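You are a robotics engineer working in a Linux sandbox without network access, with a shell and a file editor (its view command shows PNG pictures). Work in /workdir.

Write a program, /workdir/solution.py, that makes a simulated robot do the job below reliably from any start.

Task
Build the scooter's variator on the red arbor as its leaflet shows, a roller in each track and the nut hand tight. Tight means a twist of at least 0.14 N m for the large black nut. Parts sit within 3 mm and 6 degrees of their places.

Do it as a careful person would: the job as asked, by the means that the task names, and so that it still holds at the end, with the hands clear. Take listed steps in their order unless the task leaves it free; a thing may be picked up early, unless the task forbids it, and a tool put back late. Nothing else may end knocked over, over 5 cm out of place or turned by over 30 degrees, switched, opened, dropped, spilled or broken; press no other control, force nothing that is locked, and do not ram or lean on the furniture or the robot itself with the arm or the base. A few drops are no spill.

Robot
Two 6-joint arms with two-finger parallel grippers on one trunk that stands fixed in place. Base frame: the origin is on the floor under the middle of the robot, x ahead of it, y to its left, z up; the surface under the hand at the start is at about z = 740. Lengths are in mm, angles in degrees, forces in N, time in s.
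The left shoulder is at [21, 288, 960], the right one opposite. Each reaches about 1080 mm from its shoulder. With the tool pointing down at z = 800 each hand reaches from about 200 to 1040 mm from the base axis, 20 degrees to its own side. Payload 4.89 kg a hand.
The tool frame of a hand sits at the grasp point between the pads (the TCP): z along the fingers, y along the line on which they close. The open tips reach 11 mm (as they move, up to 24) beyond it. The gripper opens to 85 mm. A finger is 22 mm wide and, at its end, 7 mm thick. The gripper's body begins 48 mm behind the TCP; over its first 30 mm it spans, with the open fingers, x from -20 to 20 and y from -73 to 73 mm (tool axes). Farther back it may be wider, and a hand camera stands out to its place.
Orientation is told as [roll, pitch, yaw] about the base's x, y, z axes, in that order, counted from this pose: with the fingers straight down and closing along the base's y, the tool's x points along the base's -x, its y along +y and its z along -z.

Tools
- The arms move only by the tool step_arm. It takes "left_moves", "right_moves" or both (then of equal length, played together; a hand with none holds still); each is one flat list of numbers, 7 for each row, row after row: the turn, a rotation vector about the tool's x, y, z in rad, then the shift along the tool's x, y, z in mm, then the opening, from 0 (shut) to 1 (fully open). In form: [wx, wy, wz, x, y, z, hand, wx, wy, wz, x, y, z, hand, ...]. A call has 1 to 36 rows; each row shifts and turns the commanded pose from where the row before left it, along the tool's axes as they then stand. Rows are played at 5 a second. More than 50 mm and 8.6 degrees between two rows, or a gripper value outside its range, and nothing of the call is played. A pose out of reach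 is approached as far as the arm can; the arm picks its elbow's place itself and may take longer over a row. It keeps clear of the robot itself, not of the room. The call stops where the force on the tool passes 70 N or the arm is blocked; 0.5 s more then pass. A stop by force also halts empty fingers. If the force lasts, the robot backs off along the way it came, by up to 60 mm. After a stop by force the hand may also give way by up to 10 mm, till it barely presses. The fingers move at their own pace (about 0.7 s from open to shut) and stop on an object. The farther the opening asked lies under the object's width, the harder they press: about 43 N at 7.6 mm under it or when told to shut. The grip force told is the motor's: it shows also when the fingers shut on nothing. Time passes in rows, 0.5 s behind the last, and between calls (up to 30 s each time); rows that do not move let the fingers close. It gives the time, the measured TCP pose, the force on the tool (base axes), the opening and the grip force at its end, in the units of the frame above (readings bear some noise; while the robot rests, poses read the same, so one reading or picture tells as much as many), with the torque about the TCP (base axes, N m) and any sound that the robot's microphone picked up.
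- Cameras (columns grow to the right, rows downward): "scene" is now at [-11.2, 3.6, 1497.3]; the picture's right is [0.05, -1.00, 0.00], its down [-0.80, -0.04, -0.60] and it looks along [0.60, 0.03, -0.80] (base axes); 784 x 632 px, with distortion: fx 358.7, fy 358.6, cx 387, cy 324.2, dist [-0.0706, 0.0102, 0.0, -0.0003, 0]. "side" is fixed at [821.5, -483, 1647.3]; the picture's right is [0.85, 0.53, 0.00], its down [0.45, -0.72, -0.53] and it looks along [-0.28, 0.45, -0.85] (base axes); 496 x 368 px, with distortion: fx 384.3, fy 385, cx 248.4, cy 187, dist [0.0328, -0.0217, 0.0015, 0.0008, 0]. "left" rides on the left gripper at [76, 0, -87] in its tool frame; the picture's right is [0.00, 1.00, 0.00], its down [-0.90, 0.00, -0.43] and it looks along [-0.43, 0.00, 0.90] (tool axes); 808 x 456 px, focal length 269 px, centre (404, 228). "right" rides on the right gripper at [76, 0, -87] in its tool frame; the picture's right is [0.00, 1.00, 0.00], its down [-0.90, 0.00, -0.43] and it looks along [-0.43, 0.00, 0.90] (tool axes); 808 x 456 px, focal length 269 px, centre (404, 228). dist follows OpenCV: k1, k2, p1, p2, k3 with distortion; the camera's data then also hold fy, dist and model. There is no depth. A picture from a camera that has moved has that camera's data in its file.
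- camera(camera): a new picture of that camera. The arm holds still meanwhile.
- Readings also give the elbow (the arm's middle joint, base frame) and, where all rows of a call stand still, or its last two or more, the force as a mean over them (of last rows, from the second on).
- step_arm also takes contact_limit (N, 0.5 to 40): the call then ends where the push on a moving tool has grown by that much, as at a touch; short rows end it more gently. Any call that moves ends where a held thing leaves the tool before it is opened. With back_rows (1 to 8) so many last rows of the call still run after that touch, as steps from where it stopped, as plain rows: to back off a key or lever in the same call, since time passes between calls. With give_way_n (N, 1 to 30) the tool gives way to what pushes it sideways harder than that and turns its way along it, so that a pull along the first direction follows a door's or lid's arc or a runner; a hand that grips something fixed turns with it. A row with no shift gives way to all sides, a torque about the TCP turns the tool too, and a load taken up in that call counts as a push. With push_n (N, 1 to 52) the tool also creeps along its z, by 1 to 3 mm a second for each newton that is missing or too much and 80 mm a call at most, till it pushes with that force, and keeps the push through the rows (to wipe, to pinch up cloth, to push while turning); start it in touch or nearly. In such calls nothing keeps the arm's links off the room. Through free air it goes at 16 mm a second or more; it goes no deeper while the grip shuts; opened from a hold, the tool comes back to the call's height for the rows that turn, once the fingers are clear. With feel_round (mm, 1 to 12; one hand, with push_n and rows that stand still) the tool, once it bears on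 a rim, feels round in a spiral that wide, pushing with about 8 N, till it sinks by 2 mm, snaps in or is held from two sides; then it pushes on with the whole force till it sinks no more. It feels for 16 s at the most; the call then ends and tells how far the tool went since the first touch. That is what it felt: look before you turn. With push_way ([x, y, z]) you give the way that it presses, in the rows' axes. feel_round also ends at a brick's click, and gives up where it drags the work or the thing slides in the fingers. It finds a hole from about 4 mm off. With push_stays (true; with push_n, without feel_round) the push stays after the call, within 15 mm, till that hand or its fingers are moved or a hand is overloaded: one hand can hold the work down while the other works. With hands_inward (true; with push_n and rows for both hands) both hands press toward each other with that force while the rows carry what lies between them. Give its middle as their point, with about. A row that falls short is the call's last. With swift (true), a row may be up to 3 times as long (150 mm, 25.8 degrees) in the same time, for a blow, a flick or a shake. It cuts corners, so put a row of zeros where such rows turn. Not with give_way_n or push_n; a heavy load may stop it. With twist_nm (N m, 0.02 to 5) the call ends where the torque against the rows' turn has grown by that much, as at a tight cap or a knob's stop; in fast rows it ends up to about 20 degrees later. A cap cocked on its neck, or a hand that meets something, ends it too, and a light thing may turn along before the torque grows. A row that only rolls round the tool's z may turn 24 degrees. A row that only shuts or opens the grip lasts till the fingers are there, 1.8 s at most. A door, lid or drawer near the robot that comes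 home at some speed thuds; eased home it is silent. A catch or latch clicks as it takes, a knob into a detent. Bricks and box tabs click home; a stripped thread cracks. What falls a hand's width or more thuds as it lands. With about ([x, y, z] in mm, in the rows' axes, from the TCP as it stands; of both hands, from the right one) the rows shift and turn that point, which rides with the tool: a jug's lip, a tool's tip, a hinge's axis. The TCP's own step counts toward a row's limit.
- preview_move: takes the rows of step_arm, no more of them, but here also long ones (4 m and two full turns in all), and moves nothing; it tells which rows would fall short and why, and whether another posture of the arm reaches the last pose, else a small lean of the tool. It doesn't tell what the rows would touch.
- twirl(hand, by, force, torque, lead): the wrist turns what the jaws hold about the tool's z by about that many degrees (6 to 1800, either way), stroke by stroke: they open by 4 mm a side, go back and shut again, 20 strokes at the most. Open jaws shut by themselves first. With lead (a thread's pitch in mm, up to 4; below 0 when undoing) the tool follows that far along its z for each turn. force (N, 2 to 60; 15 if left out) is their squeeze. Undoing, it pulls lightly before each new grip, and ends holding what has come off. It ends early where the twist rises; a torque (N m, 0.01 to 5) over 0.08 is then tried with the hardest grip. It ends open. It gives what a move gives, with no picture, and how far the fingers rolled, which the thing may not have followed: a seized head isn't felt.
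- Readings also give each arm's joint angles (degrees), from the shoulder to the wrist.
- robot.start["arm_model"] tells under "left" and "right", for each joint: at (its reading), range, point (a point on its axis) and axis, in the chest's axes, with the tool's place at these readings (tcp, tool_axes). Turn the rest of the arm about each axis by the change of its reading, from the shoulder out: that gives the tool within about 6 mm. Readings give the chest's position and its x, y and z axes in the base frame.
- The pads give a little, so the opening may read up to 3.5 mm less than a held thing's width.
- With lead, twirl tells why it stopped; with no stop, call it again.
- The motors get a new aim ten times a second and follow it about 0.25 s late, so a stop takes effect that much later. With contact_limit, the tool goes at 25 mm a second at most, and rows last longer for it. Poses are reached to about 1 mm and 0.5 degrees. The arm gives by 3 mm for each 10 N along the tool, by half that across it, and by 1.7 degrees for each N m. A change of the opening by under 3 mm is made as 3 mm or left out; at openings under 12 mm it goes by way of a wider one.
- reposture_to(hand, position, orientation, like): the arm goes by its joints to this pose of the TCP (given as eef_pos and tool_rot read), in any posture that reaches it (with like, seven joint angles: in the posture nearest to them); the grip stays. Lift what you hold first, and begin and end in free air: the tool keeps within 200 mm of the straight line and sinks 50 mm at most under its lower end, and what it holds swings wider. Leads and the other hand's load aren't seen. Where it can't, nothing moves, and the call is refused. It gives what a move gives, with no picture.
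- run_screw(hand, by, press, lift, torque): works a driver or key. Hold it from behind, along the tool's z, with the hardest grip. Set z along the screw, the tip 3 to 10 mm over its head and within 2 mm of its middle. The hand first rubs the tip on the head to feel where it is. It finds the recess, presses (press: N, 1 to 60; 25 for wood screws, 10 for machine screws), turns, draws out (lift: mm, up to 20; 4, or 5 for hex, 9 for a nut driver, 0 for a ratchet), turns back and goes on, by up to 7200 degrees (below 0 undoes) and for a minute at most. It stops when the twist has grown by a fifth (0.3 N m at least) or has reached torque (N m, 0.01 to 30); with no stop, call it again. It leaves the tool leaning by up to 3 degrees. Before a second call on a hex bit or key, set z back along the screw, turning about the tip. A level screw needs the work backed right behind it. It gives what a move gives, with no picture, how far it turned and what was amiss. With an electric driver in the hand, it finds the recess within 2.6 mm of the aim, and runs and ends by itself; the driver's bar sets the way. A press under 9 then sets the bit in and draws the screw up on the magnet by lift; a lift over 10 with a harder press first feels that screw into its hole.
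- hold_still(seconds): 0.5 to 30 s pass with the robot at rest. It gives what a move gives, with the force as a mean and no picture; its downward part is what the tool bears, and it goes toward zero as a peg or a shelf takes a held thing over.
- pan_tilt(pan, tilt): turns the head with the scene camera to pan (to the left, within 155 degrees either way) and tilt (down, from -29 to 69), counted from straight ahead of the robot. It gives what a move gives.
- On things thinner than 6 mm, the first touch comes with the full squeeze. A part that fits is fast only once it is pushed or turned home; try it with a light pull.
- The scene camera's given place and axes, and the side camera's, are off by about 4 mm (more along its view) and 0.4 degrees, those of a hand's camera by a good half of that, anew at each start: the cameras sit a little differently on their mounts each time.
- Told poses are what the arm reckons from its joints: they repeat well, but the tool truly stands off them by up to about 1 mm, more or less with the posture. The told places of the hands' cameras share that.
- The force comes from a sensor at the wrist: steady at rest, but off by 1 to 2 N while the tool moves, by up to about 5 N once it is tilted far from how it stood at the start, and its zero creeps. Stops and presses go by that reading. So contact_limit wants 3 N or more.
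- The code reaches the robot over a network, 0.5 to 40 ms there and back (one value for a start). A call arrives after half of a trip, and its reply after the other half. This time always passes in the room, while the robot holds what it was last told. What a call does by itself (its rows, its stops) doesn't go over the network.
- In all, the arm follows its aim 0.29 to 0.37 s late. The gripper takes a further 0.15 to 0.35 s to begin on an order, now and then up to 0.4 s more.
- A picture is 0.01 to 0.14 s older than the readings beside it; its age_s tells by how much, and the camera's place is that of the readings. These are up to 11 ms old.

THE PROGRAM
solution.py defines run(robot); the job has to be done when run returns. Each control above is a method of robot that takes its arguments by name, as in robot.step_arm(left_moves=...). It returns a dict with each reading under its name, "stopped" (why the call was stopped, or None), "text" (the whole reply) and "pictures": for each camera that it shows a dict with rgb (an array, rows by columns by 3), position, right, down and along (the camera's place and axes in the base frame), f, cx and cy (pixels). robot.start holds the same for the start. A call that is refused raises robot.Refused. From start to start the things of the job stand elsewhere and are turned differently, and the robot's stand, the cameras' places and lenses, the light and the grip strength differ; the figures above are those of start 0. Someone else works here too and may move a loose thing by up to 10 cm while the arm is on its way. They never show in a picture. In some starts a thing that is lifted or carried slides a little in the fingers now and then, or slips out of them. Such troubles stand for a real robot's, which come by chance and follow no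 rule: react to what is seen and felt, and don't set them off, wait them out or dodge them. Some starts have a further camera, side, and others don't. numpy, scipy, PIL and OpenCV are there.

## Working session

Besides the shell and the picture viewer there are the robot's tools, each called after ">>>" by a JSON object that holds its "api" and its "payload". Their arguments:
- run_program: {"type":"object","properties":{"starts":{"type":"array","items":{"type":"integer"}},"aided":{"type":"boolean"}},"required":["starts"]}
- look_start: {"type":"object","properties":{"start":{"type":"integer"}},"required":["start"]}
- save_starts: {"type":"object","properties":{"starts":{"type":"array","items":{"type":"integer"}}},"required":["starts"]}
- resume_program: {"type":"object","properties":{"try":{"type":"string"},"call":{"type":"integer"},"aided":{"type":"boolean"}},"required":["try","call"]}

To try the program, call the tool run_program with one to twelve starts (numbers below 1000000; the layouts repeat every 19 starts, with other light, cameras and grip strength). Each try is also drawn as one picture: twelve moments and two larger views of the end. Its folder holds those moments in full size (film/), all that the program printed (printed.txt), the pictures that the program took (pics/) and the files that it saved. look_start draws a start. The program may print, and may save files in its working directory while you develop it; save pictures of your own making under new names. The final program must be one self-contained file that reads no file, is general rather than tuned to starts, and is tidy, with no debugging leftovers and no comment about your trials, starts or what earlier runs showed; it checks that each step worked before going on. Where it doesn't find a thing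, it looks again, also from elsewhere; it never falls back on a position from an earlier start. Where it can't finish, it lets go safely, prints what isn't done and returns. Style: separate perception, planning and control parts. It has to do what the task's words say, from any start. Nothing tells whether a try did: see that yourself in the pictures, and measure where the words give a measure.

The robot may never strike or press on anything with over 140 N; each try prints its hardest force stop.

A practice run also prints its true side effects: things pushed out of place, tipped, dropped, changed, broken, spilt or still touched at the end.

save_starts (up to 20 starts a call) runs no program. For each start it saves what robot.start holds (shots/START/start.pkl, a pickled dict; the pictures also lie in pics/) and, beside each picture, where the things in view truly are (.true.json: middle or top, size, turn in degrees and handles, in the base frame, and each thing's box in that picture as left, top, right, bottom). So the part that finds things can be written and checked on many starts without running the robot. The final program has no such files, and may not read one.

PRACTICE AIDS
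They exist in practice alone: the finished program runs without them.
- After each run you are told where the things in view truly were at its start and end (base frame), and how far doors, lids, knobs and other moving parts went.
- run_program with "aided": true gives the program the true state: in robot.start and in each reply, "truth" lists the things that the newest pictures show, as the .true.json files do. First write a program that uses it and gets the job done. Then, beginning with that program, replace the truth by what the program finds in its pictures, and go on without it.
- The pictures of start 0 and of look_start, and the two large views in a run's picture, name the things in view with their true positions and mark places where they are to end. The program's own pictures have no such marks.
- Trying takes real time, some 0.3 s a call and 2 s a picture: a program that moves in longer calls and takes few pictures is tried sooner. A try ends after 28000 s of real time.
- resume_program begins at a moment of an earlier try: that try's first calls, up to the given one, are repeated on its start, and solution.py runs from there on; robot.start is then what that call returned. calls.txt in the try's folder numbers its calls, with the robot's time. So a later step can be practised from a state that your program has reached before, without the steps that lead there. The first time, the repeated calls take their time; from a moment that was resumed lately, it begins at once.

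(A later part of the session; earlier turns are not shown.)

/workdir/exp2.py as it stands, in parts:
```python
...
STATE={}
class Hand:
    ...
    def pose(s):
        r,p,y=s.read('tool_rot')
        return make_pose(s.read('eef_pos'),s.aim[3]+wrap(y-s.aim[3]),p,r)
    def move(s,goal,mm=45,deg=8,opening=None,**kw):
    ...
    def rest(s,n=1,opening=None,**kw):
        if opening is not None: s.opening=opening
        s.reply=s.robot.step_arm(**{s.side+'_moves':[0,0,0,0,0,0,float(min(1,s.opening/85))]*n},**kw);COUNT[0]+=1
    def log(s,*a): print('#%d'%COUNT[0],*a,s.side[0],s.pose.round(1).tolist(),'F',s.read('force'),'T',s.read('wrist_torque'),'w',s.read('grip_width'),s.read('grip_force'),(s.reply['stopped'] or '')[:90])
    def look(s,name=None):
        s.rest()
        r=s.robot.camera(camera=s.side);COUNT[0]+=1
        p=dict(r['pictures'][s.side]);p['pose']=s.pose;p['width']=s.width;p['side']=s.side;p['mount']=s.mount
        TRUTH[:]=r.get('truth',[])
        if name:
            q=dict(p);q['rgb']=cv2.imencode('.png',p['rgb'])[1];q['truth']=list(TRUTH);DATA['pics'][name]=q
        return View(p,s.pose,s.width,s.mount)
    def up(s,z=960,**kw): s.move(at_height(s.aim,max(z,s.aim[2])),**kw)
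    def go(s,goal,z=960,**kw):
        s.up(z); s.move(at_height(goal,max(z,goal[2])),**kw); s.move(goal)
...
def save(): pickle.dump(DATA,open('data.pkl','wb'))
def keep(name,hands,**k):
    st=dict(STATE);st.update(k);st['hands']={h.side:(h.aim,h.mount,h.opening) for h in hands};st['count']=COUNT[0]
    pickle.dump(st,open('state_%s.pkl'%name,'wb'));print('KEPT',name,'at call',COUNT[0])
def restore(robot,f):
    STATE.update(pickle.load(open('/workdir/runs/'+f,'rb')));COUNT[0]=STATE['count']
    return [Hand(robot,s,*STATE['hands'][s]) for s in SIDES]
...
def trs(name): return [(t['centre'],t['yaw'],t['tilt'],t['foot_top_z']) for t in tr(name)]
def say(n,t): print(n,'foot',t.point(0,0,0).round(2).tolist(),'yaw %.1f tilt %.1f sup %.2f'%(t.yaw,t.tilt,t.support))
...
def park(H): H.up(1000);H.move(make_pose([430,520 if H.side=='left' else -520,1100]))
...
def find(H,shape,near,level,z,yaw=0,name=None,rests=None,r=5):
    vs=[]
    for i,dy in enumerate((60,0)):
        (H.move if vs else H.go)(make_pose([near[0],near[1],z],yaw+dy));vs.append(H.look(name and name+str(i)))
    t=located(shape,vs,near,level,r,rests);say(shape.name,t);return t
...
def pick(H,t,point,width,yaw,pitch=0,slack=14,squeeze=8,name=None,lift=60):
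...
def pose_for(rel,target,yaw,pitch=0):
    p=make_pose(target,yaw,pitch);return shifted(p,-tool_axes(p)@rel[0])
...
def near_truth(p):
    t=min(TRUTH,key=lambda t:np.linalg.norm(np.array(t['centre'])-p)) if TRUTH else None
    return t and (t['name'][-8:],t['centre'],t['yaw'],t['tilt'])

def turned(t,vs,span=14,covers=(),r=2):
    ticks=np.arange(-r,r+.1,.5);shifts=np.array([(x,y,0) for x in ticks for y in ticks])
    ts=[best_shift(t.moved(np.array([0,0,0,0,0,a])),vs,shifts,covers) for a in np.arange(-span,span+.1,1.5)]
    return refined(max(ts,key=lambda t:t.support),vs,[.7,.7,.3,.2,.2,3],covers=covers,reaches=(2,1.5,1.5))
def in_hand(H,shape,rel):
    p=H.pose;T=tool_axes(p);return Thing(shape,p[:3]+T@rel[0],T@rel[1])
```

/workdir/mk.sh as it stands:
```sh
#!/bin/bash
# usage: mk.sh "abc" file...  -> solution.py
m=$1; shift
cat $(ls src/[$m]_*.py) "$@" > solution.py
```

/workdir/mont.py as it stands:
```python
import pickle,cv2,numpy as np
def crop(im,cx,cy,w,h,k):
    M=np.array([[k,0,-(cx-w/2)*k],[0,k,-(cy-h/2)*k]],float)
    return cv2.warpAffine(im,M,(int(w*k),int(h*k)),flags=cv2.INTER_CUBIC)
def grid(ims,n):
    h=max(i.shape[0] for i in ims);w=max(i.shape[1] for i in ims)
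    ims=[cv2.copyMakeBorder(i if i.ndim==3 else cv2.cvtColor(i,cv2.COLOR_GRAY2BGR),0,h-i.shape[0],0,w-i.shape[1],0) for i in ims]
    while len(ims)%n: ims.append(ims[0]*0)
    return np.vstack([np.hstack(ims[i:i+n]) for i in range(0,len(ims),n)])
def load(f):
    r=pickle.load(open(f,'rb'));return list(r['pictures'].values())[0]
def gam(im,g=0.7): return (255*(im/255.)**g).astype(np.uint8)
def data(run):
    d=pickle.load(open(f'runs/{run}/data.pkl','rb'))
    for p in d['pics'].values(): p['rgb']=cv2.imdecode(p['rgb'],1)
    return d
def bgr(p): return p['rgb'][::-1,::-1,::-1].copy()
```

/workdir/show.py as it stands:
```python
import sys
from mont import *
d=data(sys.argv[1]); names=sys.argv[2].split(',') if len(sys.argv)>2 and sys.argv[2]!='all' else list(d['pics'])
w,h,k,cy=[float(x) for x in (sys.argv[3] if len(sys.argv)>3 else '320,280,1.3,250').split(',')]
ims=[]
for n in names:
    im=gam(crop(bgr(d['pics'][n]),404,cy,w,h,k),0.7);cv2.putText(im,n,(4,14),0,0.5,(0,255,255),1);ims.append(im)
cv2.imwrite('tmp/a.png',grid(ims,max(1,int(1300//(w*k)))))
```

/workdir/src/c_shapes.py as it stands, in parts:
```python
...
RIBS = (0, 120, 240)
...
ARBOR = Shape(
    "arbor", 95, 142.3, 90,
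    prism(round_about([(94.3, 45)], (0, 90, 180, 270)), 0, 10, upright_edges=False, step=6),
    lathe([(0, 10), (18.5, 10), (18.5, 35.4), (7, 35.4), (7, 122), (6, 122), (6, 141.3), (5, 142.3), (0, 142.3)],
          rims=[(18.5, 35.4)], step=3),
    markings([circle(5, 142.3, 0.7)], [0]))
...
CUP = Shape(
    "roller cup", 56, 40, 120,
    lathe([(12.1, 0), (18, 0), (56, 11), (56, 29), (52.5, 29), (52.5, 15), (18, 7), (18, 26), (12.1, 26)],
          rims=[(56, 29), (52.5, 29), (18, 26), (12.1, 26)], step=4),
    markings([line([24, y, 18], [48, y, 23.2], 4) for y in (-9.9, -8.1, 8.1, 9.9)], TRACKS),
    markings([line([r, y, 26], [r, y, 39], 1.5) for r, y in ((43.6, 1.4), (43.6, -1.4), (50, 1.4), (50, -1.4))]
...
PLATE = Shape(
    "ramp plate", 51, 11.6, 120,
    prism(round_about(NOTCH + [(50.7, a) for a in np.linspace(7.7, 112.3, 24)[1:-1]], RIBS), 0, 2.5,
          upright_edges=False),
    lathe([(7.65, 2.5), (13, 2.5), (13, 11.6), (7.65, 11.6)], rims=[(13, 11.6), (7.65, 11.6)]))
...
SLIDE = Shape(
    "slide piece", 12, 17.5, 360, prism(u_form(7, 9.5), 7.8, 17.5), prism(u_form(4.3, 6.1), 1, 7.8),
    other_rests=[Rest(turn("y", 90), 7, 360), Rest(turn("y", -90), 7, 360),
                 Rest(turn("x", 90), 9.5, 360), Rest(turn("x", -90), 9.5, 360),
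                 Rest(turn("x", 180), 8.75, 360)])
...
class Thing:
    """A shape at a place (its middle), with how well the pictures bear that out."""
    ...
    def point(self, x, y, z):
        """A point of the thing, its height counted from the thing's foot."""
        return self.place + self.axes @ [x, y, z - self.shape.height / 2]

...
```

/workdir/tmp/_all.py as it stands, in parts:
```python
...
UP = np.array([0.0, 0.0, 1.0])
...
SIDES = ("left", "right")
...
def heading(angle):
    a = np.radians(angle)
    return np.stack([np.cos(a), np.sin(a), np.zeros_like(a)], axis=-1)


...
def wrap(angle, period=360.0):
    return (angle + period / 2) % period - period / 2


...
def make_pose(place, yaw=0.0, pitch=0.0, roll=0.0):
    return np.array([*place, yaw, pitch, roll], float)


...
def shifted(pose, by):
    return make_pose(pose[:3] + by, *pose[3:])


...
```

>>> {"api": "resume_program", "payload": {"try": "010_start0", "call": 175, "aided": true}}

```text
start 0: the program ran to its end; ended at 487 s after 211 calls; force stops 0; side effects: none; picture: runs/013_start0/film.png
truly, at the start (base frame, mm): vaned pulley face middle [429.0, 74.0, 757.0], turned -81.0 degrees; ribbed roller cup middle [426.0, 348.0, 760.0], turned 135.0 degrees; notched ramp plate middle [696.0, 192.0, 746.0], turned 163.0 degrees; starter gear middle [843.0, 303.0, 745.0], turned 98.0 degrees; wide copper shim middle [719.0, -186.0, 760.0], turned -94.0 degrees; steel drive sleeve middle [719.0, -81.0, 755.0], turned 23.0 degrees; gold washer middle [711.0, -289.0, 760.0], turned -94.0 degrees; blue roller weight middle [542.0, -177.0, 759.0], turned -4.0 degrees; blue roller weight middle [536.0, -247.0, 759.0], turned -4.0 degrees; blue roller weight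 middle [531.0, -317.0, 759.0], turned -4.0 degrees; blue roller weight middle [592.0, -181.0, 759.0], turned -4.0 degrees; blue roller weight middle [586.0, -251.0, 759.0], turned -4.0 degrees; blue roller weight middle [581.0, -321.0, 759.0], turned -4.0 degrees; cream slide piece middle [584.0, 117.0, 749.0], turned 85.0 degrees; cream slide piece middle [671.0, -226.0, 759.0], turned -50.0 degrees; cream slide piece middle [699.0, 6.0, 749.0], turned 27.0 degrees
truly, at the end (base frame, mm): vaned pulley face middle [592.0, -8.0, 793.0], turned -68.0 degrees; ribbed roller cup middle [592.0, -8.0, 831.0], turned 142.0 degrees; notched ramp plate middle [592.0, -8.0, 847.0], turned 142.0 degrees; starter gear middle [843.0, 303.0, 745.0], turned 98.0 degrees; steel drive sleeve middle [592.0, -8.0, 826.0], turned 17.0 degrees; gold washer middle [711.0, -289.0, 760.0], turned -94.0 degrees; blue roller weight middle [597.0, 20.0, 831.0], turned 82.0 degrees; blue roller weight middle [570.0, 10.0, 831.0], turned 142.0 degrees; blue roller weight middle [565.0, -18.0, 831.0], turned -158.0 degrees; blue roller weight middle [588.0, -37.0, 831.0], turned -98.0 degrees; blue roller weight middle [615.0, -27.0, 831.0], turned -38.0 degrees; blue roller weight middle [620.0, 2.0, 831.0], turned 22.0 degrees; cream slide piece middle [584.0, 117.0, 749.0], turned 85.0 degrees; cream slide piece middle [671.0, -226.0, 759.0], turned -50.0 degrees; cream slide piece middle [699.0, 6.0, 749.0], turned 27.0 degrees; large black nut middle [451.0, -79.0, 746.0], turned 92.0 degrees
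.4 
#299 lifted r [586.9, -250.3, 812.4, -5.5, -0.3, 0.2] F [0.9, 0.4, -0.7] T [-0.05, 0.16, -0.03] w 14.1 29.5 
held [ 0.59 -0.45 25.16] [ 0.54 -0.69 25.23] axis [0.009 1.    0.003] sup 0.52 ('r weight', [586.0, -251.0, 789.0], -8.0, 90)
cup foot [591.32, -8.48, 810.87] yaw 51.5 tilt 0.0 sup 0.65
[([592.0, -8.0, 831.0], 141.0, 0, [811.0, 852.0])]
#308 put 856.2 r [616.0, -27.5, 859.2, -38.6, 0.0, 0.2] F [-0.1, 0.8, -0.2] T [-0.11, 0.02, -0.01] w 14.1 30.0 
roller foot [580.3, -327.74, 757.89] yaw 85.1 tilt 89.9 sup 0.58
#323 down r [581.4, -320.6, 783.1, -4.5, -0.2, -0.3] F [0.3, 0.9, 0.2] T [-0.11, 0.05, -0.01] w 28.1 0.0 
#324 shut r [581.5, -320.6, 783.1, -5.0, -0.2, -0.3] F [0.2, 0.9, 0.1] T [-0.11, 0.03, -0.02] w 14.1 29.5 
#326 lifted r [580.9, -320.6, 812.8, -5.0, -0.2, -0.3] F [1.0, 0.5, -0.7] T [-0.06, 0.16, -0.02] w 14.1 29.6 
held [ 0.67 -0.08 25.21] [-0.04 -0.08 25.21] axis [ 0.001  1.    -0.006] sup 0.36 ('r weight', [580.0, -321.0, 789.0], -2.0, 90)
cup foot [591.54, -9.85, 810.78] yaw 48.9 tilt 0.0 sup 0.69
[([592.0, -10.0, 831.0], 139.0, 0, [811.0, 852.0])]
#335 put 856.2 r [620.8, 0.6, 859.1, 19.2, -0.1, 0.1] F [0.5, 0.2, 0.1] T [-0.01, 0.07, -0.01] w 14.1 29.9 
[(28.9, 831.0, 82.0, 90), (27.8, 831.0, 142.0, 90), (27.8, 831.0, -158.0, 90), (28.9, 831.0, -98.0, 90), (30.4, 831.0, -38.0, 90), (30.7, 831.0, 22.0, 90)]
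cup foot [592.38, -8.17, 811.12] yaw 51.9 tilt 0.0 sup 0.64
KEPT plate at call 349
ramp plate foot [695.62, 192.19, 739.99] yaw 73.6 tilt 0.2 sup 0.73
#362 down l [695.3, 192.9, 768.9, 21.9, -0.3, 0.1] F [0.2, 0.3, -0.6] T [-0.04, 0.02, 0.03] w 40.0 0.1 
#363 shut l [695.2, 192.9, 768.7, 21.9, -0.3, 0.1] F [-0.1, 0.3, -0.3] T [-0.08, 0.04, 0.01] w 26.6 36.0 
#365 lifted l [694.9, 193.2, 828.9, 21.9, -0.3, 0.1] F [0.6, 0.0, -2.8] T [-0.01, 0.11, 0.01] w 26.6 35.2 
held [ 0.01 -0.87 22.9 ] [-0.58 -0.58 23.71] axis [-0.004 -0.004 -1.   ] sup 0.73 ('mp plate', [696.0, 193.0, 806.0], 163.0, 0)
#371 ins l [590.9, -7.8, 888.4, 0.5, -0.1, 0.2] F [-0.3, 0.4, -2.0] T [-0.09, 0.07, 0.04] w 26.6 35.2 
KEPT plate_in at call 373
#374 ins l [590.9, -7.7, 870.2, 0.5, -0.2, 0.2] F [0.4, 0.5, -2.7] T [-0.08, 0.11, 0.02] w 26.6 35.7 stopped in row 12 (left hand): the force on the tool changed by as much as was asked; the 
[([592.0, -8.0, 847.0], 142.0, 0, [841.0, 853.0])] [([592.0, -8.0, 831.0], 142.0, 0, [811.0, 851.0])]
[([592.0, -8.0, 847.0], 142.0, 0, [841.0, 853.0])] [([592.0, -8.0, 831.0], 142.0, 0, [811.0, 851.0])]
KEPT slides at call 386
```

```bash
cd /workdir && grep -E "^cup|^\[|put|STOP" runs/013_start0/printed.txt | head -14 | cut -c1-110; python3 show.py 013_start0 rollers_on,plate_held,plate_in0,plate_in1,plate_on,plate_on1 280,240,1.5,240
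```

```text
cup foot [592.39, -7.39, 810.97] yaw 53.8 tilt 0.1 sup 0.65
[([592.0, -8.0, 832.0], 144.0, 0, [812.0, 852.0])]
#200 put 855.5 r [595.2, 24.1, 858.0, 83.8, -0.2, -0.1] F [0.9, 0.0, -0.5] T [0.0, 0.13, 0.01] w 14.1 33.1 
cup foot [592.19, -7.58, 810.97] yaw 49.3 tilt 0.1 sup 0.59
[([592.0, -8.0, 831.0], 140.0, 0, [811.0, 852.0])]
#227 put 854.8 r [568.7, 12.9, 858.0, -40.4, -0.2, 0.0] F [0.4, 0.8, 1.0] T [-0.15, 0.08, 0.0] w 14.1 30.3 
cup foot [591.48, -7.19, 810.93] yaw 52.6 tilt 0.1 sup 0.60
[([592.0, -7.0, 831.0], 143.0, 0, [811.0, 852.0])]
#254 put 855.8 r [562.4, -16.9, 863.7, 22.8, 0.0, -0.1] F [0.8, -0.1, -0.3] T [-0.02, 0.1, -0.01] w 14.1 29.7 
cup foot [590.17, -6.73, 810.97] yaw 50.2 tilt 0.1 sup 0.59
[([590.0, -7.0, 831.0], 140.0, 0, [811.0, 852.0])]
#281 put 855.8 r [584.4, -37.0, 859.2, 80.6, -0.1, 0.0] F [0.2, 0.8, -0.2] T [-0.1, 0.04, 0.0] w 14.1 29.4 
cup foot [591.32, -8.48, 810.87] yaw 51.5 tilt 0.0 sup 0.65
[([592.0, -8.0, 831.0], 141.0, 0, [811.0, 852.0])]
```

View /workdir/tmp/a.png

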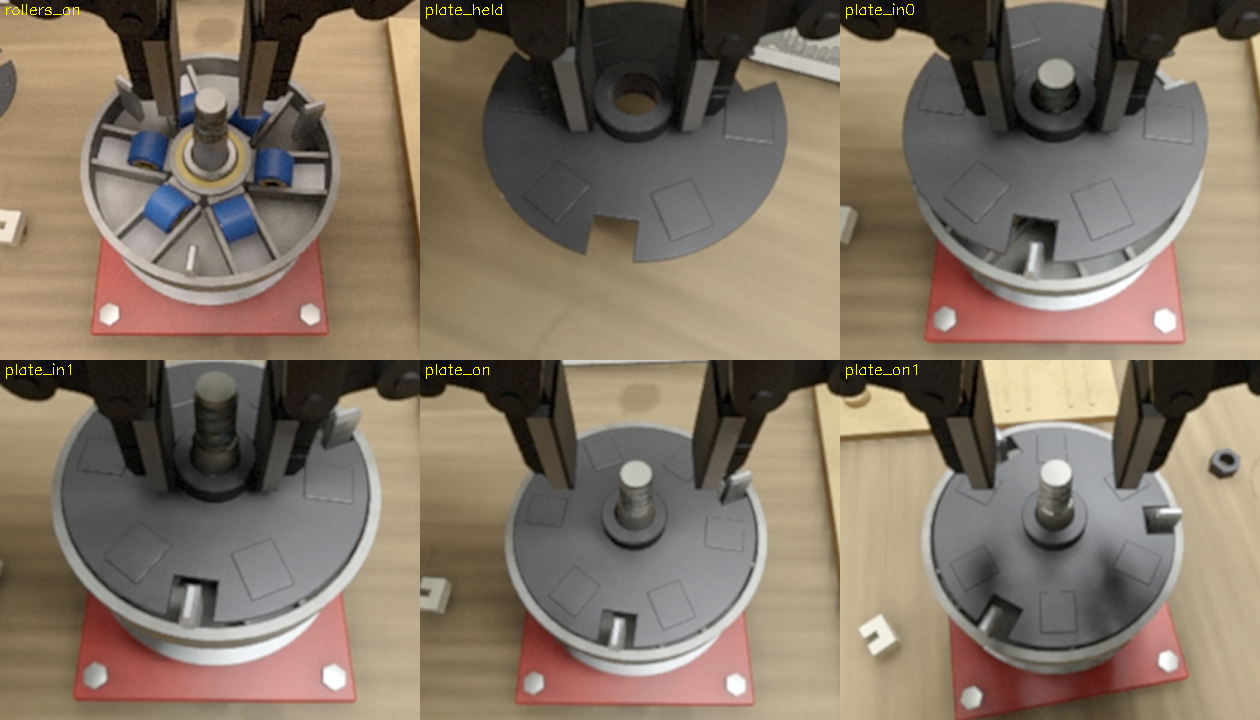

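```bash
cd /workdir
cat > e1.py <<'EOF'
def run(robot):
    L,R=restore(robot,'013_start0/state_slides.pkl')
    A={s:Thing(ARBOR,*STATE['arbor'][s]) for s in SIDES}
    cup=Thing(CUP,*STATE['cup'])
    plate=Thing(PLATE,np.array([592,-8,846.8]),cup.axes)
    for k,(H,x,y,z) in enumerate([(L,584,117,740),(L,699,6,740),(R,671,-226,750)]):
        if H is R: park(L)
        s=find(H,SLIDE,[x,y],z,z+80,rests=SLIDE.rests[:1],yaw=-30)
        rel,rel2=pick(H,s,s.point(0,0,9.5),19,wrap(s.yaw,180),name='slide_held%d'%k,lift=30)
        for it in range(2):
            a=plate.yaw+RIBS[k]
            off=in_hand(H,SLIDE,rel2).yaw-H.pose[3]
            yaw=wrap(a-off+(50 if H is L else -25))-(50 if H is L else -25)
            g=pose_for(rel2,plate.point(*(43.1*heading(RIBS[k]))[:2],2.5-7.8+8.75),yaw)
            if it==0:
                H.go(shifted(g,UP*25),z=920);v=H.look('hover%d'%k);held=in_hand(H,SLIDE,rel2)
                plate=turned(plate,[v],covers=[A[H.side],held]);say('plate',plate)
                cup=turned(cup,[v],covers=[A[H.side],held,plate],span=6);say('cup',cup);print(trs('plate'),trs('cup'))
        H.move(shifted(g,UP*18));H.move(shifted(g,-UP*3),mm=2,contact_limit=5);H.log('put',g.round(1));H.look('slide_in%d'%k);print(near_truth(g[:3]-UP*24))
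        H.rest(3,26);H.up(920);H.look('slide_on%d'%k);print(near_truth(g[:3]-UP*24),trs('plate'),trs('cup'))
    park(R)
    keep('gear',[L,R])
    save()
EOF
./mk.sh abc exp2.py e1.py
```

```text
(no output)
```

>>> {"api": "resume_program", "payload": {"try": "013_start0", "call": 386, "aided": true}}

```text
start 0: the program ran to its end; ended at 599 s after 97 calls; force stops 0; side effects: none; picture: runs/014_start0/film.png
truly, at the start (base frame, mm): vaned pulley face middle [429.0, 74.0, 757.0], turned -81.0 degrees; ribbed roller cup middle [426.0, 348.0, 760.0], turned 135.0 degrees; notched ramp plate middle [696.0, 192.0, 746.0], turned 163.0 degrees; starter gear middle [843.0, 303.0, 745.0], turned 98.0 degrees; wide copper shim middle [719.0, -186.0, 760.0], turned -94.0 degrees; steel drive sleeve middle [719.0, -81.0, 755.0], turned 23.0 degrees; gold washer middle [711.0, -289.0, 760.0], turned -94.0 degrees; blue roller weight middle [542.0, -177.0, 759.0], turned -4.0 degrees; blue roller weight middle [536.0, -247.0, 759.0], turned -4.0 degrees; blue roller weight middle [531.0, -317.0, 759.0], turned -4.0 degrees; blue roller weight middle [592.0, -181.0, 759.0], turned -4.0 degrees; blue roller weight middle [586.0, -251.0, 759.0], turned -4.0 degrees; blue roller weight middle [581.0, -321.0, 759.0], turned -4.0 degrees; cream slide piece middle [584.0, 117.0, 749.0], turned 85.0 degrees; cream slide piece middle [671.0, -226.0, 759.0], turned -50.0 degrees; cream slide piece middle [699.0, 6.0, 749.0], turned 27.0 degrees
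truly, at the end (base frame, mm): vaned pulley face middle [592.0, -8.0, 793.0], turned -68.0 degrees; ribbed roller cup middle [592.0, -9.0, 831.0], turned 138.0 degrees; notched ramp plate middle [591.0, -8.0, 849.0], turned 138.0 degrees; starter gear middle [843.0, 303.0, 745.0], turned 98.0 degrees; steel drive sleeve middle [592.0, -8.0, 827.0], turned 11.0 degrees; gold washer middle [711.0, -289.0, 760.0], turned -94.0 degrees; blue roller weight middle [599.0, 20.0, 831.0], turned 78.0 degrees; blue roller weight middle [571.0, 11.0, 831.0], turned 138.0 degrees; blue roller weight middle [562.0, -19.0, 835.0], turned 103.0 degrees; blue roller weight middle [586.0, -37.0, 831.0], turned -103.0 degrees; blue roller weight middle [613.0, -28.0, 834.0], turned 52.0 degrees; blue roller weight middle [620.0, 0.0, 831.0], turned 18.0 degrees; cream slide piece middle [611.0, 20.0, 849.0], turned 74.0 degrees; cream slide piece middle [626.0, -110.0, 747.0], turned -61.0 degrees; cream slide piece middle [550.0, 1.0, 848.0], turned 167.0 degrees; large black nut middle [451.0, -79.0, 746.0], turned 92.0 degrees
, -8.0, 831.0], 138.0, 0, [811.0, 852.0])]
slide piece foot [698.94, 5.73, 739.35] yaw 27.4 tilt 0.0 sup 0.71
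#430 down l [699.2, 6.0, 772.6, 27.4, -0.1, 0.1] F [0.3, 0.4, -0.5] T [-0.05, 0.05, 0.04] w 33.3 0.0 
#431 shut l [699.2, 6.0, 772.7, 27.4, -0.1, 0.1] F [0.4, 0.4, -0.1] T [-0.06, 0.05, 0.04] w 18.9 30.4 
#433 lifted l [698.9, 6.1, 802.5, 27.4, -0.1, 0.1] F [0.3, 0.4, -1.2] T [-0.04, 0.05, 0.0] w 18.9 31.3 
held [ 0.4  -0.17 24.59] [ 0.18 -0.15 24.49] axis [ 0.026  0.002 -1.   ] sup 0.53 ('de piece', [699.0, 6.0, 779.0], 27.0, 0)
plate foot [591.26, -8.88, 841.53] yaw 51.2 tilt 0.1 sup 0.45
cup foot [591.96, -8.25, 811.12] yaw 47.1 tilt 0.1 sup 0.67
[([591.0, -8.0, 849.0], 142.0, 7, [835.0, 863.0])] [([592.0, -8.0, 831.0], 138.0, 0, [811.0, 852.0])]
#442 put [ 548.5   -2.4  869.5 -189.4    0.     0. ] l [548.2, -3.2, 883.8, -189.3, 0.0, -0.2] F [-0.1, 0.3, 0.7] T [-0.03, -0.06, 0.02] w 18.9 30.9 stopped in row 5 (left hand): the force on the tool changed by as much as was asked; the c
('de piece', [549.0, -3.0, 860.0], 171.0, 0)
('de piece', [550.0, -1.0, 853.0], 168.0, 20) [([592.0, -8.0, 849.0], 142.0, 7, [835.0, 863.0])] [([592.0, -9.0, 831.0], 138.0, 0, [811.0, 852.0])]
slide piece foot [670.4, -225.91, 749.56] yaw -50.1 tilt 0.1 sup 0.60
#463 down r [670.3, -225.2, 783.2, -49.8, -0.2, 0.1] F [0.5, 0.2, 0.0] T [-0.03, 0.1, 0.0] w 32.9 0.0 
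#464 shut r [670.3, -225.2, 783.2, -50.3, -0.2, 0.1] F [0.1, 0.2, 0.0] T [-0.02, 0.03, -0.01] w 18.9 31.2 
#466 lifted r [670.4, -225.3, 813.2, -50.3, -0.2, 0.1] F [0.2, 0.3, -0.6] T [-0.04, 0.06, -0.03] w 18.9 30.7 
held [-0.51 -0.43 24.89] [-0.12 -0.28 24.88] axis [ 0.029  0.004 -1.   ] sup 0.51 ('de piece', [671.0, -226.0, 789.0], -50.0, 0)
STOP stopped in row 5 (right hand): the held thing left the tool; the commanded pose is now the measured one
plate foot [591.86, -7.37, 841.8] yaw 50.3 tilt 0.1 sup 0.54
cup foot [592.14, -8.77, 811.03] yaw 47.1 tilt 0.1 sup 0.52
[([592.0, -8.0, 849.0], 142.0, 7, [835.0, 863.0])] [([592.0, -9.0, 831.0], 138.0, 0, [811.0, 852.0])]
#475 put [607.  -47.6 870.2 -69.7   0.    0. ] r [607.1, -47.7, 871.4, -69.8, -0.2, 0.1] F [0.3, 0.5, 2.2] T [-0.07, 0.09, -0.01] w 10.7 0.1 stopped in row 11 (right hand): the force on the tool changed by as much as was asked; the
('r weight', [613.0, -28.0, 834.0], 53.0, 39)
('r weight', [613.0, -28.0, 834.0], 52.0, 38) [([591.0, -8.0, 849.0], 138.0, 7, [835.0, 863.0])] [([592.0, -9.0, 831.0], 138.0, 0, [811.0, 852.0])]
KEPT gear at call 483
```

```bash
cd /workdir && head -14 runs/014_start0/printed.txt | cut -c1-210; python3 show.py 014_start0 hover0,slide_in0,slide_on0,hover1,slide_in1,slide_on1,hover2,slide_in2,slide_on2 280,240,1.5,240
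```

```text
slide piece foot [584.26, 117.3, 739.55] yaw 84.1 tilt 0.0 sup 0.58
#399 down l [583.9, 117.6, 773.4, 84.3, -0.2, 0.0] F [0.2, 0.3, -0.3] T [-0.04, 0.03, 0.03] w 33.3 0.1 
#400 shut l [583.9, 117.6, 773.4, 84.3, -0.2, 0.0] F [-0.1, 0.4, -0.3] T [-0.05, -0.01, 0.03] w 18.9 42.3 
#402 lifted l [583.9, 117.7, 803.1, 84.3, -0.2, 0.0] F [0.7, 0.3, -0.5] T [-0.03, 0.11, 0.01] w 18.9 42.7 
held [ 0.35 -0.4  25.1 ] [ 0.25 -0.08 25.01] axis [ 0.032 -0.001 -0.999] sup 0.59 ('de piece', [584.0, 117.0, 779.0], 85.0, 0)
plate foot [590.77, -9.38, 841.46] yaw 53.5 tilt 0.1 sup 0.50
cup foot [592.56, -8.21, 811.25] yaw 47.2 tilt 0.0 sup 0.73
[([591.0, -8.0, 849.0], 142.0, 7, [835.0, 863.0])] [([592.0, -8.0, 831.0], 138.0, 0, [811.0, 852.0])]
#411 put [616.5  25.5 869.8  54.2   0.    0. ] l [616.6, 25.3, 884.5, 54.3, -0.1, 0.2] F [0.2, -0.4, 1.2] T [0.0, 0.06, 0.02] w 18.9 42.8 stopped in row 5 (left hand): the force on the tool changed by as much a
('de piece', [617.0, 25.0, 860.0], 55.0, 0)
('de piece', [609.0, 22.0, 849.0], 72.0, 86) [([591.0, -8.0, 849.0], 142.0, 7, [835.0, 863.0])] [([592.0, -8.0, 831.0], 138.0, 0, [811.0, 852.0])]
slide piece foot [698.94, 5.73, 739.35] yaw 27.4 tilt 0.0 sup 0.71
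#430 down l [699.2, 6.0, 772.6, 27.4, -0.1, 0.1] F [0.3, 0.4, -0.5] T [-0.05, 0.05, 0.04] w 33.3 0.0 
#431 shut l [699.2, 6.0, 772.7, 27.4, -0.1, 0.1] F [0.4, 0.4, -0.1] T [-0.06, 0.05, 0.04] w 18.9 30.4 
```

View /workdir/tmp/a.png

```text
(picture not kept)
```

```bash
cd /workdir && ls runs/014_start0/pics | head -30; sed -n 385,412p runs/014_start0/calls.txt | tr '\n' ';'; python3 - <<'EOF'
from mont import *
for run in ('013_start0','014_start0'):
    d=data(run)
    for n in list(d['pics'])[-3:] if run[2]=='3' else list(d['pics'])[:2]:
        print(run,n,[(t['name'][-6:],t['centre'],t['yaw'],t['tilt']) for t in d['pics'][n]['truth'] if t['centre'][2]>829 and 'slide' not in t['name']])
EOF
```

```text
438_left.json
438_left.png
443_left.json
443_left.png
446_left.json
446_left.png
457_left.json
457_left.png
462_left.json
462_left.png
466_left.json
466_left.png
470_left.json
470_left.png
475_left.json
475_left.png
479_left.json
479_left.png
489_left.json
489_left.png
494_left.json
494_left.png
498_left.json
498_left.png
503_left.json
503_left.png
510_right.json
510_right.png
513_right.json
513_right.png
385 484.3 s step_arm;386 484.3 s camera;387 485.4 s step_arm;388 487.9 s step_arm;389 489.3 s step_arm;390 490.1 s step_arm;391 490.1 s camera;392 492.4 s step_arm;393 493.2 s step_arm;394 493.2 s camera;395 495.1 s step_arm;396 498.7 s step_arm;397 500.1 s step_arm;398 500.9 s step_arm;399 502.4 s step_arm;400 504.2 s step_arm;401 505.2 s step_arm;402 506.2 s step_arm;403 507.1 s step_arm;404 507.1 s camera;405 508.4 s step_arm;406 509.8 s step_arm;407 510.6 s step_arm;408 511.5 s step_arm;409 511.5 s camera;410 512.6 s step_arm;411 514.1 s step_arm;412 514.9 s step_arm;013_start0 plate_on [('er cup', [592.0, -8.0, 831.0], 142.0, 0), (' plate', [592.0, -8.0, 847.0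], 142.0, 0), ('weight', [597.0, 20.0, 831.0], 82.0, 90), ('weight', [570.0, 10.0, 831.0], 142.0, 90), ('weight', [565.0, -18.0, 831.0], -158.0, 90), ('weight', [588.0, -37.0, 831.0], -98.0, 90), ('weight', [615.0, -27.0, 831.0], -38.0, 90), ('weight', [620.0, 2.0, 831.0], 22.0, 90)]
013_start0 plate_on1 [('er cup', [592.0, -8.0, 831.0], 142.0, 0), (' plate', [592.0, -8.0, 847.0], 142.0, 0), ('weight', [597.0, 20.0, 831.0], 82.0, 90), ('weight', [570.0, 10.0, 831.0], 142.0, 90), ('weight', [565.0, -18.0, 831.0], -158.0, 90), ('weight', [588.0, -37.0, 831.0], -98.0, 90), ('weight', [615.0, -27.0, 831.0], -38.0, 90), ('weight', [620.0, 2.0, 831.0], 22.0, 90)]
013_start0 plate_on2 [('er cup', [592.0, -8.0, 831.0], 142.0, 0), (' plate', [592.0, -8.0, 847.0], 142.0, 0), ('weight', [597.0, 20.0, 831.0], 82.0, 90), ('weight', [570.0, 10.0, 831.0], 142.0, 90), ('weight', [565.0, -18.0, 831.0], -158.0, 90), ('weight', [588.0, -37.0, 831.0], -98.0, 90), ('weight', [615.0, -27.0, 831.0], -38.0, 90), ('weight', [620.0, 2.0, 831.0], 22.0, 90)]
014_start0 slide_held0 [('er cup', [592.0, -8.0, 831.0], 138.0, 0), (' plate', [591.0, -8.0, 849.0], 142.0, 7), ('weight', [599.0, 20.0, 831.0], 78.0, 90), ('weight', [571.0, 11.0, 831.0], 138.0, 90), ('weight', [561.0, -19.0, 835.0], 103.0, 39), ('weight', [586.0, -37.0, 831.0], -103.0, 90), ('weight', [613.0, -28.0, 834.0], 53.0, 39), ('weight', [620.0, 0.0, 831.0], 18.0, 90)]
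014_start0 hover0 [('er cup', [592.0, -8.0, 831.0], 138.0, 0), (' plate', [591.0, -8.0, 849.0], 142.0, 7), ('weight', [599.0, 20.0, 831.0], 78.0, 90), ('weight', [571.0, 11.0, 831.0], 138.0, 90), ('weight', [561.0, -19.0, 835.0], 103.0, 39), ('weight', [586.0, -37.0, 831.0], -103.0, 90), ('weight', [613.0, -28.0, 834.0], 53.0, 39), ('weight', [620.0, 0.0, 831.0], 18.0, 90)]
```

View /workdir/runs/014_start0/film.png

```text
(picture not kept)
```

```bash
cd /workdir && python3 - <<'EOF'
from mont import *
ims=[cv2.resize(cv2.imread('runs/014_start0/pics/%d_left.png'%n)[::-1,::-1],None,fx=.8,fy=.8) for n in (438,443,446,457)]
cv2.imwrite('tmp/a.png',gam(grid(ims,2)))
EOF
```

```text
(no output)
```

View /workdir/tmp/a.png

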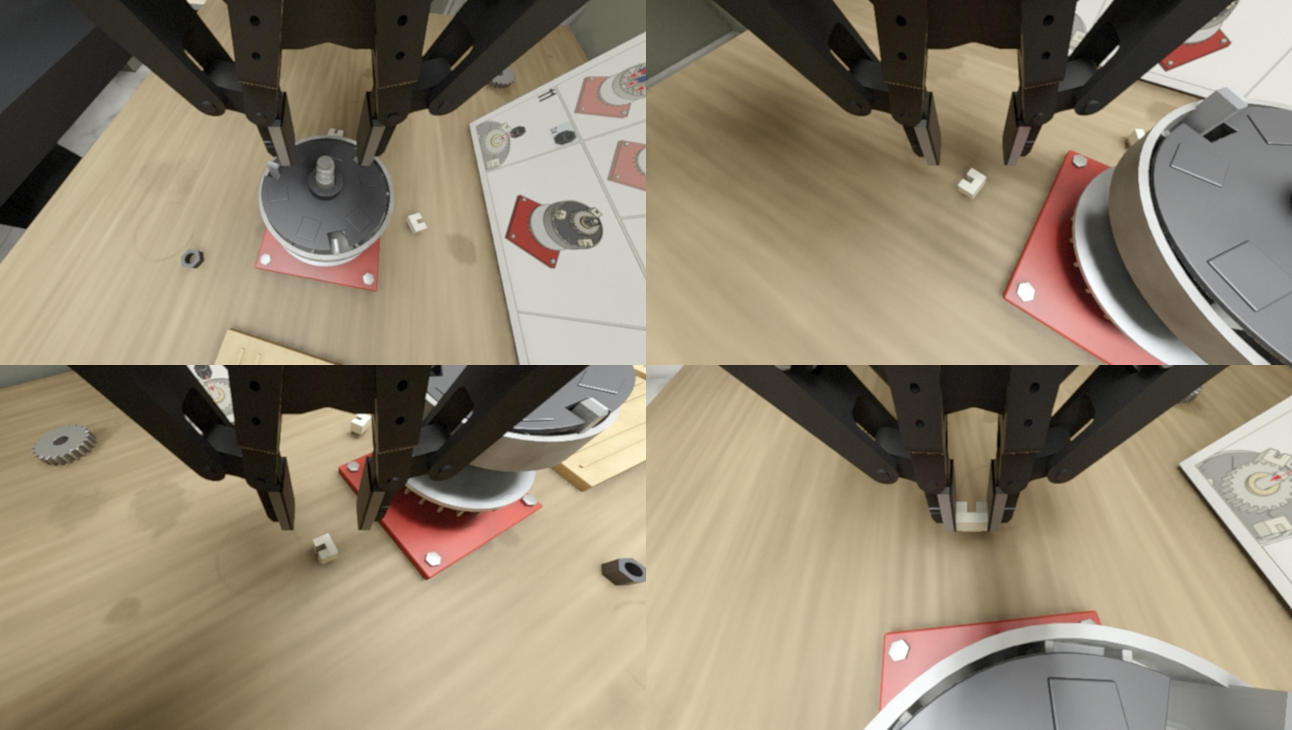

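```bash
cd /workdir
cat > e1.py <<'EOF'
def run(robot):
    L,R=restore(robot,'013_start0/state_slides.pkl')
    A={s:Thing(ARBOR,*STATE['arbor'][s]) for s in SIDES}
    cup=Thing(CUP,*STATE['cup'])
    plate=Thing(PLATE,np.array([592,-8,846.8]),cup.axes)
    L.up(1000);L.move(make_pose([600,150,1000]),opening=85)
    R.move(make_pose([600,-250,1100],90,0));R.move(make_pose([600,-130,1090],90,-62))
    for yaw,o in ((0,85),(90,85),(90,30),(-90,30),(0,30)):
        L.move(make_pose([600,150,1000],yaw),opening=o);R.look('hand_%d_%d'%(yaw,o));DATA['pics']['hand_%d_%d'%(yaw,o)]['other']=(L.pose,L.width)
    R.move(make_pose([600,-250,1100],90,0));park(R)
    for k,(H,x,y,z) in enumerate([(L,584,117,740),(L,699,6,740),(R,671,-226,750)]):
        if H is R: park(L)
        s=find(H,SLIDE,[x,y],z,z+110,rests=SLIDE.rests[:1],yaw=[-90,-180,-30][k])
        rel,rel2=pick(H,s,s.point(0,0,9.5),19,[s.yaw-180,s.yaw-180,s.yaw][k],name='slide_held%d'%k,lift=30)
        for it in range(2):
            a=plate.yaw+RIBS[k]
            off=in_hand(H,SLIDE,rel2).yaw-H.pose[3]
            yaw=wrap(a-off+(50 if H is L else -25))-(50 if H is L else -25)
            g=pose_for(rel2,plate.point(*(43.1*heading(RIBS[k]))[:2],2.5-7.8+8.75),yaw)
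            if it==0:
                H.go(shifted(g,UP*25),z=920);v=H.look('hover%d'%k);held=in_hand(H,SLIDE,rel2)
                plate=turned(plate,[v],covers=[A[H.side],held]);say('plate',plate)
                cup=turned(cup,[v],covers=[A[H.side],held,plate],span=6);say('cup',cup);print(trs('plate'),trs('cup'))
        H.move(shifted(g,UP*18));H.move(shifted(g,-UP*3),mm=2,contact_limit=4);H.log('put',g.round(1));H.look('slide_in%d'%k);print(near_truth(g[:3]-UP*24))
        H.rest(3,26);H.up(920);H.look('slide_on%d'%k);print(near_truth(g[:3]-UP*24),trs('plate'),trs('cup'))
        keep('slide%d'%k,[L,R])
    park(R)
    keep('gear',[L,R])
    save()
EOF
./mk.sh abc exp2.py e1.py
```

```text
(no output)
```

>>> {"api": "resume_program", "payload": {"try": "013_start0", "call": 386, "aided": true}}

```text
start 0: the program ran to its end; ended at 622 s after 119 calls; force stops 0; side effects: none; picture: runs/015_start0/film.png
truly, at the start (base frame, mm): vaned pulley face middle [429.0, 74.0, 757.0], turned -81.0 degrees; ribbed roller cup middle [426.0, 348.0, 760.0], turned 135.0 degrees; notched ramp plate middle [696.0, 192.0, 746.0], turned 163.0 degrees; starter gear middle [843.0, 303.0, 745.0], turned 98.0 degrees; wide copper shim middle [719.0, -186.0, 760.0], turned -94.0 degrees; steel drive sleeve middle [719.0, -81.0, 755.0], turned 23.0 degrees; gold washer middle [711.0, -289.0, 760.0], turned -94.0 degrees; blue roller weight middle [542.0, -177.0, 759.0], turned -4.0 degrees; blue roller weight middle [536.0, -247.0, 759.0], turned -4.0 degrees; blue roller weight middle [531.0, -317.0, 759.0], turned -4.0 degrees; blue roller weight middle [592.0, -181.0, 759.0], turned -4.0 degrees; blue roller weight middle [586.0, -251.0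, 759.0], turned -4.0 degrees; blue roller weight middle [581.0, -321.0, 759.0], turned -4.0 degrees; cream slide piece middle [584.0, 117.0, 749.0], turned 85.0 degrees; cream slide piece middle [671.0, -226.0, 759.0], turned -50.0 degrees; cream slide piece middle [699.0, 6.0, 749.0], turned 27.0 degrees
truly, at the end (base frame, mm): vaned pulley face middle [592.0, -8.0, 793.0], turned -68.0 degrees; ribbed roller cup middle [592.0, -9.0, 831.0], turned 138.0 degrees; notched ramp plate middle [591.0, -8.0, 849.0], turned 142.0 degrees; starter gear middle [843.0, 303.0, 745.0], turned 98.0 degrees; gold washer middle [711.0, -289.0, 760.0], turned -94.0 degrees; blue roller weight middle [561.0, -19.0, 835.0], turned 103.0 degrees; blue roller weight middle [586.0, -37.0, 831.0], turned -102.0 degrees; cream slide piece middle [618.0, 25.0, 854.0], turned 52.0 degrees; cream slide piece middle [601.0, -33.0, 855.0], turned 73.0 degrees; cream slide piece middle [562.0, -5.0, 854.0], turned 73.0 degrees; large black nut middle [451.0, -79.0, 746.0], turned 92.0 degrees; finned cylinder barrel middle [569.0, -578.0, 771.0], turned -90.0 degrees; green base gasket middle [573.0, -443.0, 757.0], turned -90.0 degrees; gasket rest middle [628.0, -443.0, 748.0], turned -90.0 degrees; copper head gasket middle [683.0, -443.0, 757.0], turned -90.0 degrees
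], 142.0, 7, [835.0, 863.0])] [([592.0, -8.0, 831.0], 138.0, 0, [811.0, 852.0])]
KEPT slide0 at call 439
slide piece foot [698.85, 5.84, 739.81] yaw 27.0 tilt 0.0 sup 0.50
#452 down l [699.2, 6.7, 773.5, -152.8, 0.3, -0.2] F [-0.3, 0.3, -0.9] T [-0.05, -0.04, 0.03] w 33.3 0.0 
#453 shut l [699.3, 6.8, 773.5, -152.8, 0.3, -0.2] F [-0.2, 0.3, -1.0] T [-0.04, -0.03, 0.03] w 18.9 42.6 
#455 lifted l [699.1, 6.5, 803.8, -152.8, 0.3, -0.2] F [-0.1, 0.0, -1.6] T [0.01, 0.01, 0.01] w 18.9 42.6 
held [-0.97  0.74 24.93] [-1.04  0.08 24.95] axis [-0.001 -0.001 -1.   ] sup 0.39 ('de piece', [699.0, 6.0, 779.0], 27.0, 0)
plate foot [591.7, -7.09, 841.22] yaw 53.8 tilt 0.1 sup 0.59
cup foot [592.13, -8.35, 810.93] yaw 48.4 tilt 0.0 sup 0.66
[([591.0, -8.0, 849.0], 142.0, 7, [835.0, 863.0])] [([592.0, -8.0, 831.0], 138.0, 0, [811.0, 852.0])]
#464 put [547.8  -2.4 869.6  -5.3   0.    0. ] l [547.4, -2.3, 887.1, -5.0, -0.2, -0.1] F [0.5, 0.6, 0.6] T [-0.08, 0.06, 0.02] w 18.9 43.0 stopped in row 3 (left hand): the force on the tool changed by as much as was asked; the c
('de piece', [548.0, -3.0, 860.0], 175.0, 1)
('de piece', [562.0, -5.0, 854.0], 73.0, 87) [([592.0, -8.0, 849.0], 142.0, 7, [835.0, 863.0])] [([592.0, -9.0, 831.0], 138.0, 0, [811.0, 852.0])]
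KEPT slide1 at call 470
slide piece foot [670.47, -226.04, 749.8] yaw -49.7 tilt 0.0 sup 0.64
#485 down r [670.1, -225.3, 783.8, -49.6, 0.3, -0.1] F [0.3, 1.0, 0.0] T [-0.13, 0.06, 0.0] w 32.9 0.1 
#486 shut r [670.1, -225.3, 783.8, -49.6, 0.3, -0.1] F [0.1, 0.4, -0.4] T [-0.04, 0.02, 0.0] w 18.9 30.9 
#488 lifted r [669.9, -225.3, 813.3, -49.6, 0.3, -0.1] F [0.4, 0.8, -0.7] T [-0.1, 0.08, -0.04] w 18.9 31.0 
held [-0.93 -0.16 25.24] [-0.12 -0.14 25.26] axis [ 0.04  -0.004 -0.999] sup 0.53 ('de piece', [671.0, -226.0, 788.0], -50.0, 0)
plate foot [591.56, -7.1, 841.58] yaw 42.3 tilt 0.1 sup 0.48
cup foot [591.9, -8.62, 810.99] yaw 43.9 tilt 0.0 sup 0.51
[([592.0, -8.0, 849.0], 142.0, 7, [835.0, 863.0])] [([592.0, -9.0, 831.0], 138.0, 0, [811.0, 852.0])]
#497 put [600.9 -49.1 870.4 -77.8   0.    0. ] r [601.2, -48.7, 884.6, -78.0, 0.3, -0.1] F [0.2, 1.2, 0.8] T [-0.09, 0.04, -0.01] w 18.9 31.2 stopped in row 5 (right hand): the force on the tool changed by as much as was asked; the 
('de piece', [601.0, -50.0, 860.0], -78.0, 0)
('de piece', [601.0, -33.0, 855.0], 73.0, 97) [([591.0, -8.0, 849.0], 142.0, 7, [835.0, 863.0])] [([592.0, -9.0, 831.0], 138.0, 0, [811.0, 852.0])]
KEPT slide2 at call 503
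KEPT gear at call 505
```

```bash
cd /workdir && head -12 runs/015_start0/printed.txt | cut -c1-210; python3 show.py 015_start0 hover0,slide_in0,slide_on0,hover1,slide_in1,slide_on1,hover2,slide_in2,slide_on2 280,220,1.5,250
```

```text
slide piece foot [584.25, 117.02, 739.36] yaw 84.6 tilt 0.1 sup 0.53
#421 down l [584.3, 117.4, 773.2, -95.1, 0.1, 0.0] F [0.1, 1.0, -0.6] T [-0.14, 0.02, 0.02] w 32.9 0.0 
#422 shut l [584.3, 117.5, 773.1, -95.1, 0.1, 0.0] F [0.1, 0.7, -0.5] T [-0.11, 0.02, 0.02] w 18.9 32.8 
#424 lifted l [584.2, 117.5, 802.7, -95.1, 0.1, 0.0] F [-0.2, 0.8, -1.3] T [-0.12, -0.02, 0.02] w 18.9 32.4 
held [-0.52 -0.02 24.99] [-0.24  0.13 24.91] axis [ 0.013  0.002 -1.   ] sup 0.53 ('de piece', [584.0, 117.0, 779.0], 85.0, 0)
plate foot [590.96, -6.84, 841.07] yaw 50.1 tilt 0.0 sup 0.67
cup foot [592.0, -8.5, 811.04] yaw 47.5 tilt 0.0 sup 0.63
[([591.0, -8.0, 849.0], 142.0, 7, [835.0, 863.0])] [([592.0, -8.0, 831.0], 138.0, 0, [811.0, 852.0])]
#433 put [ 618.6   26.5  869.4 -130.1    0.     0. ] l [618.8, 26.4, 884.2, -129.8, 0.1, -0.3] F [-0.1, 1.0, 0.2] T [-0.21, 0.04, 0.02] w 18.9 32.6 stopped in row 5 (left hand): the force on the tool changed by
('de piece', [619.0, 26.0, 860.0], 50.0, 0)
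('de piece', [618.0, 25.0, 854.0], 51.0, 33) [([591.0, -8.0, 849.0], 142.0, 7, [835.0, 863.0])] [([592.0, -8.0, 831.0], 138.0, 0, [811.0, 852.0])]
KEPT slide0 at call 439
```

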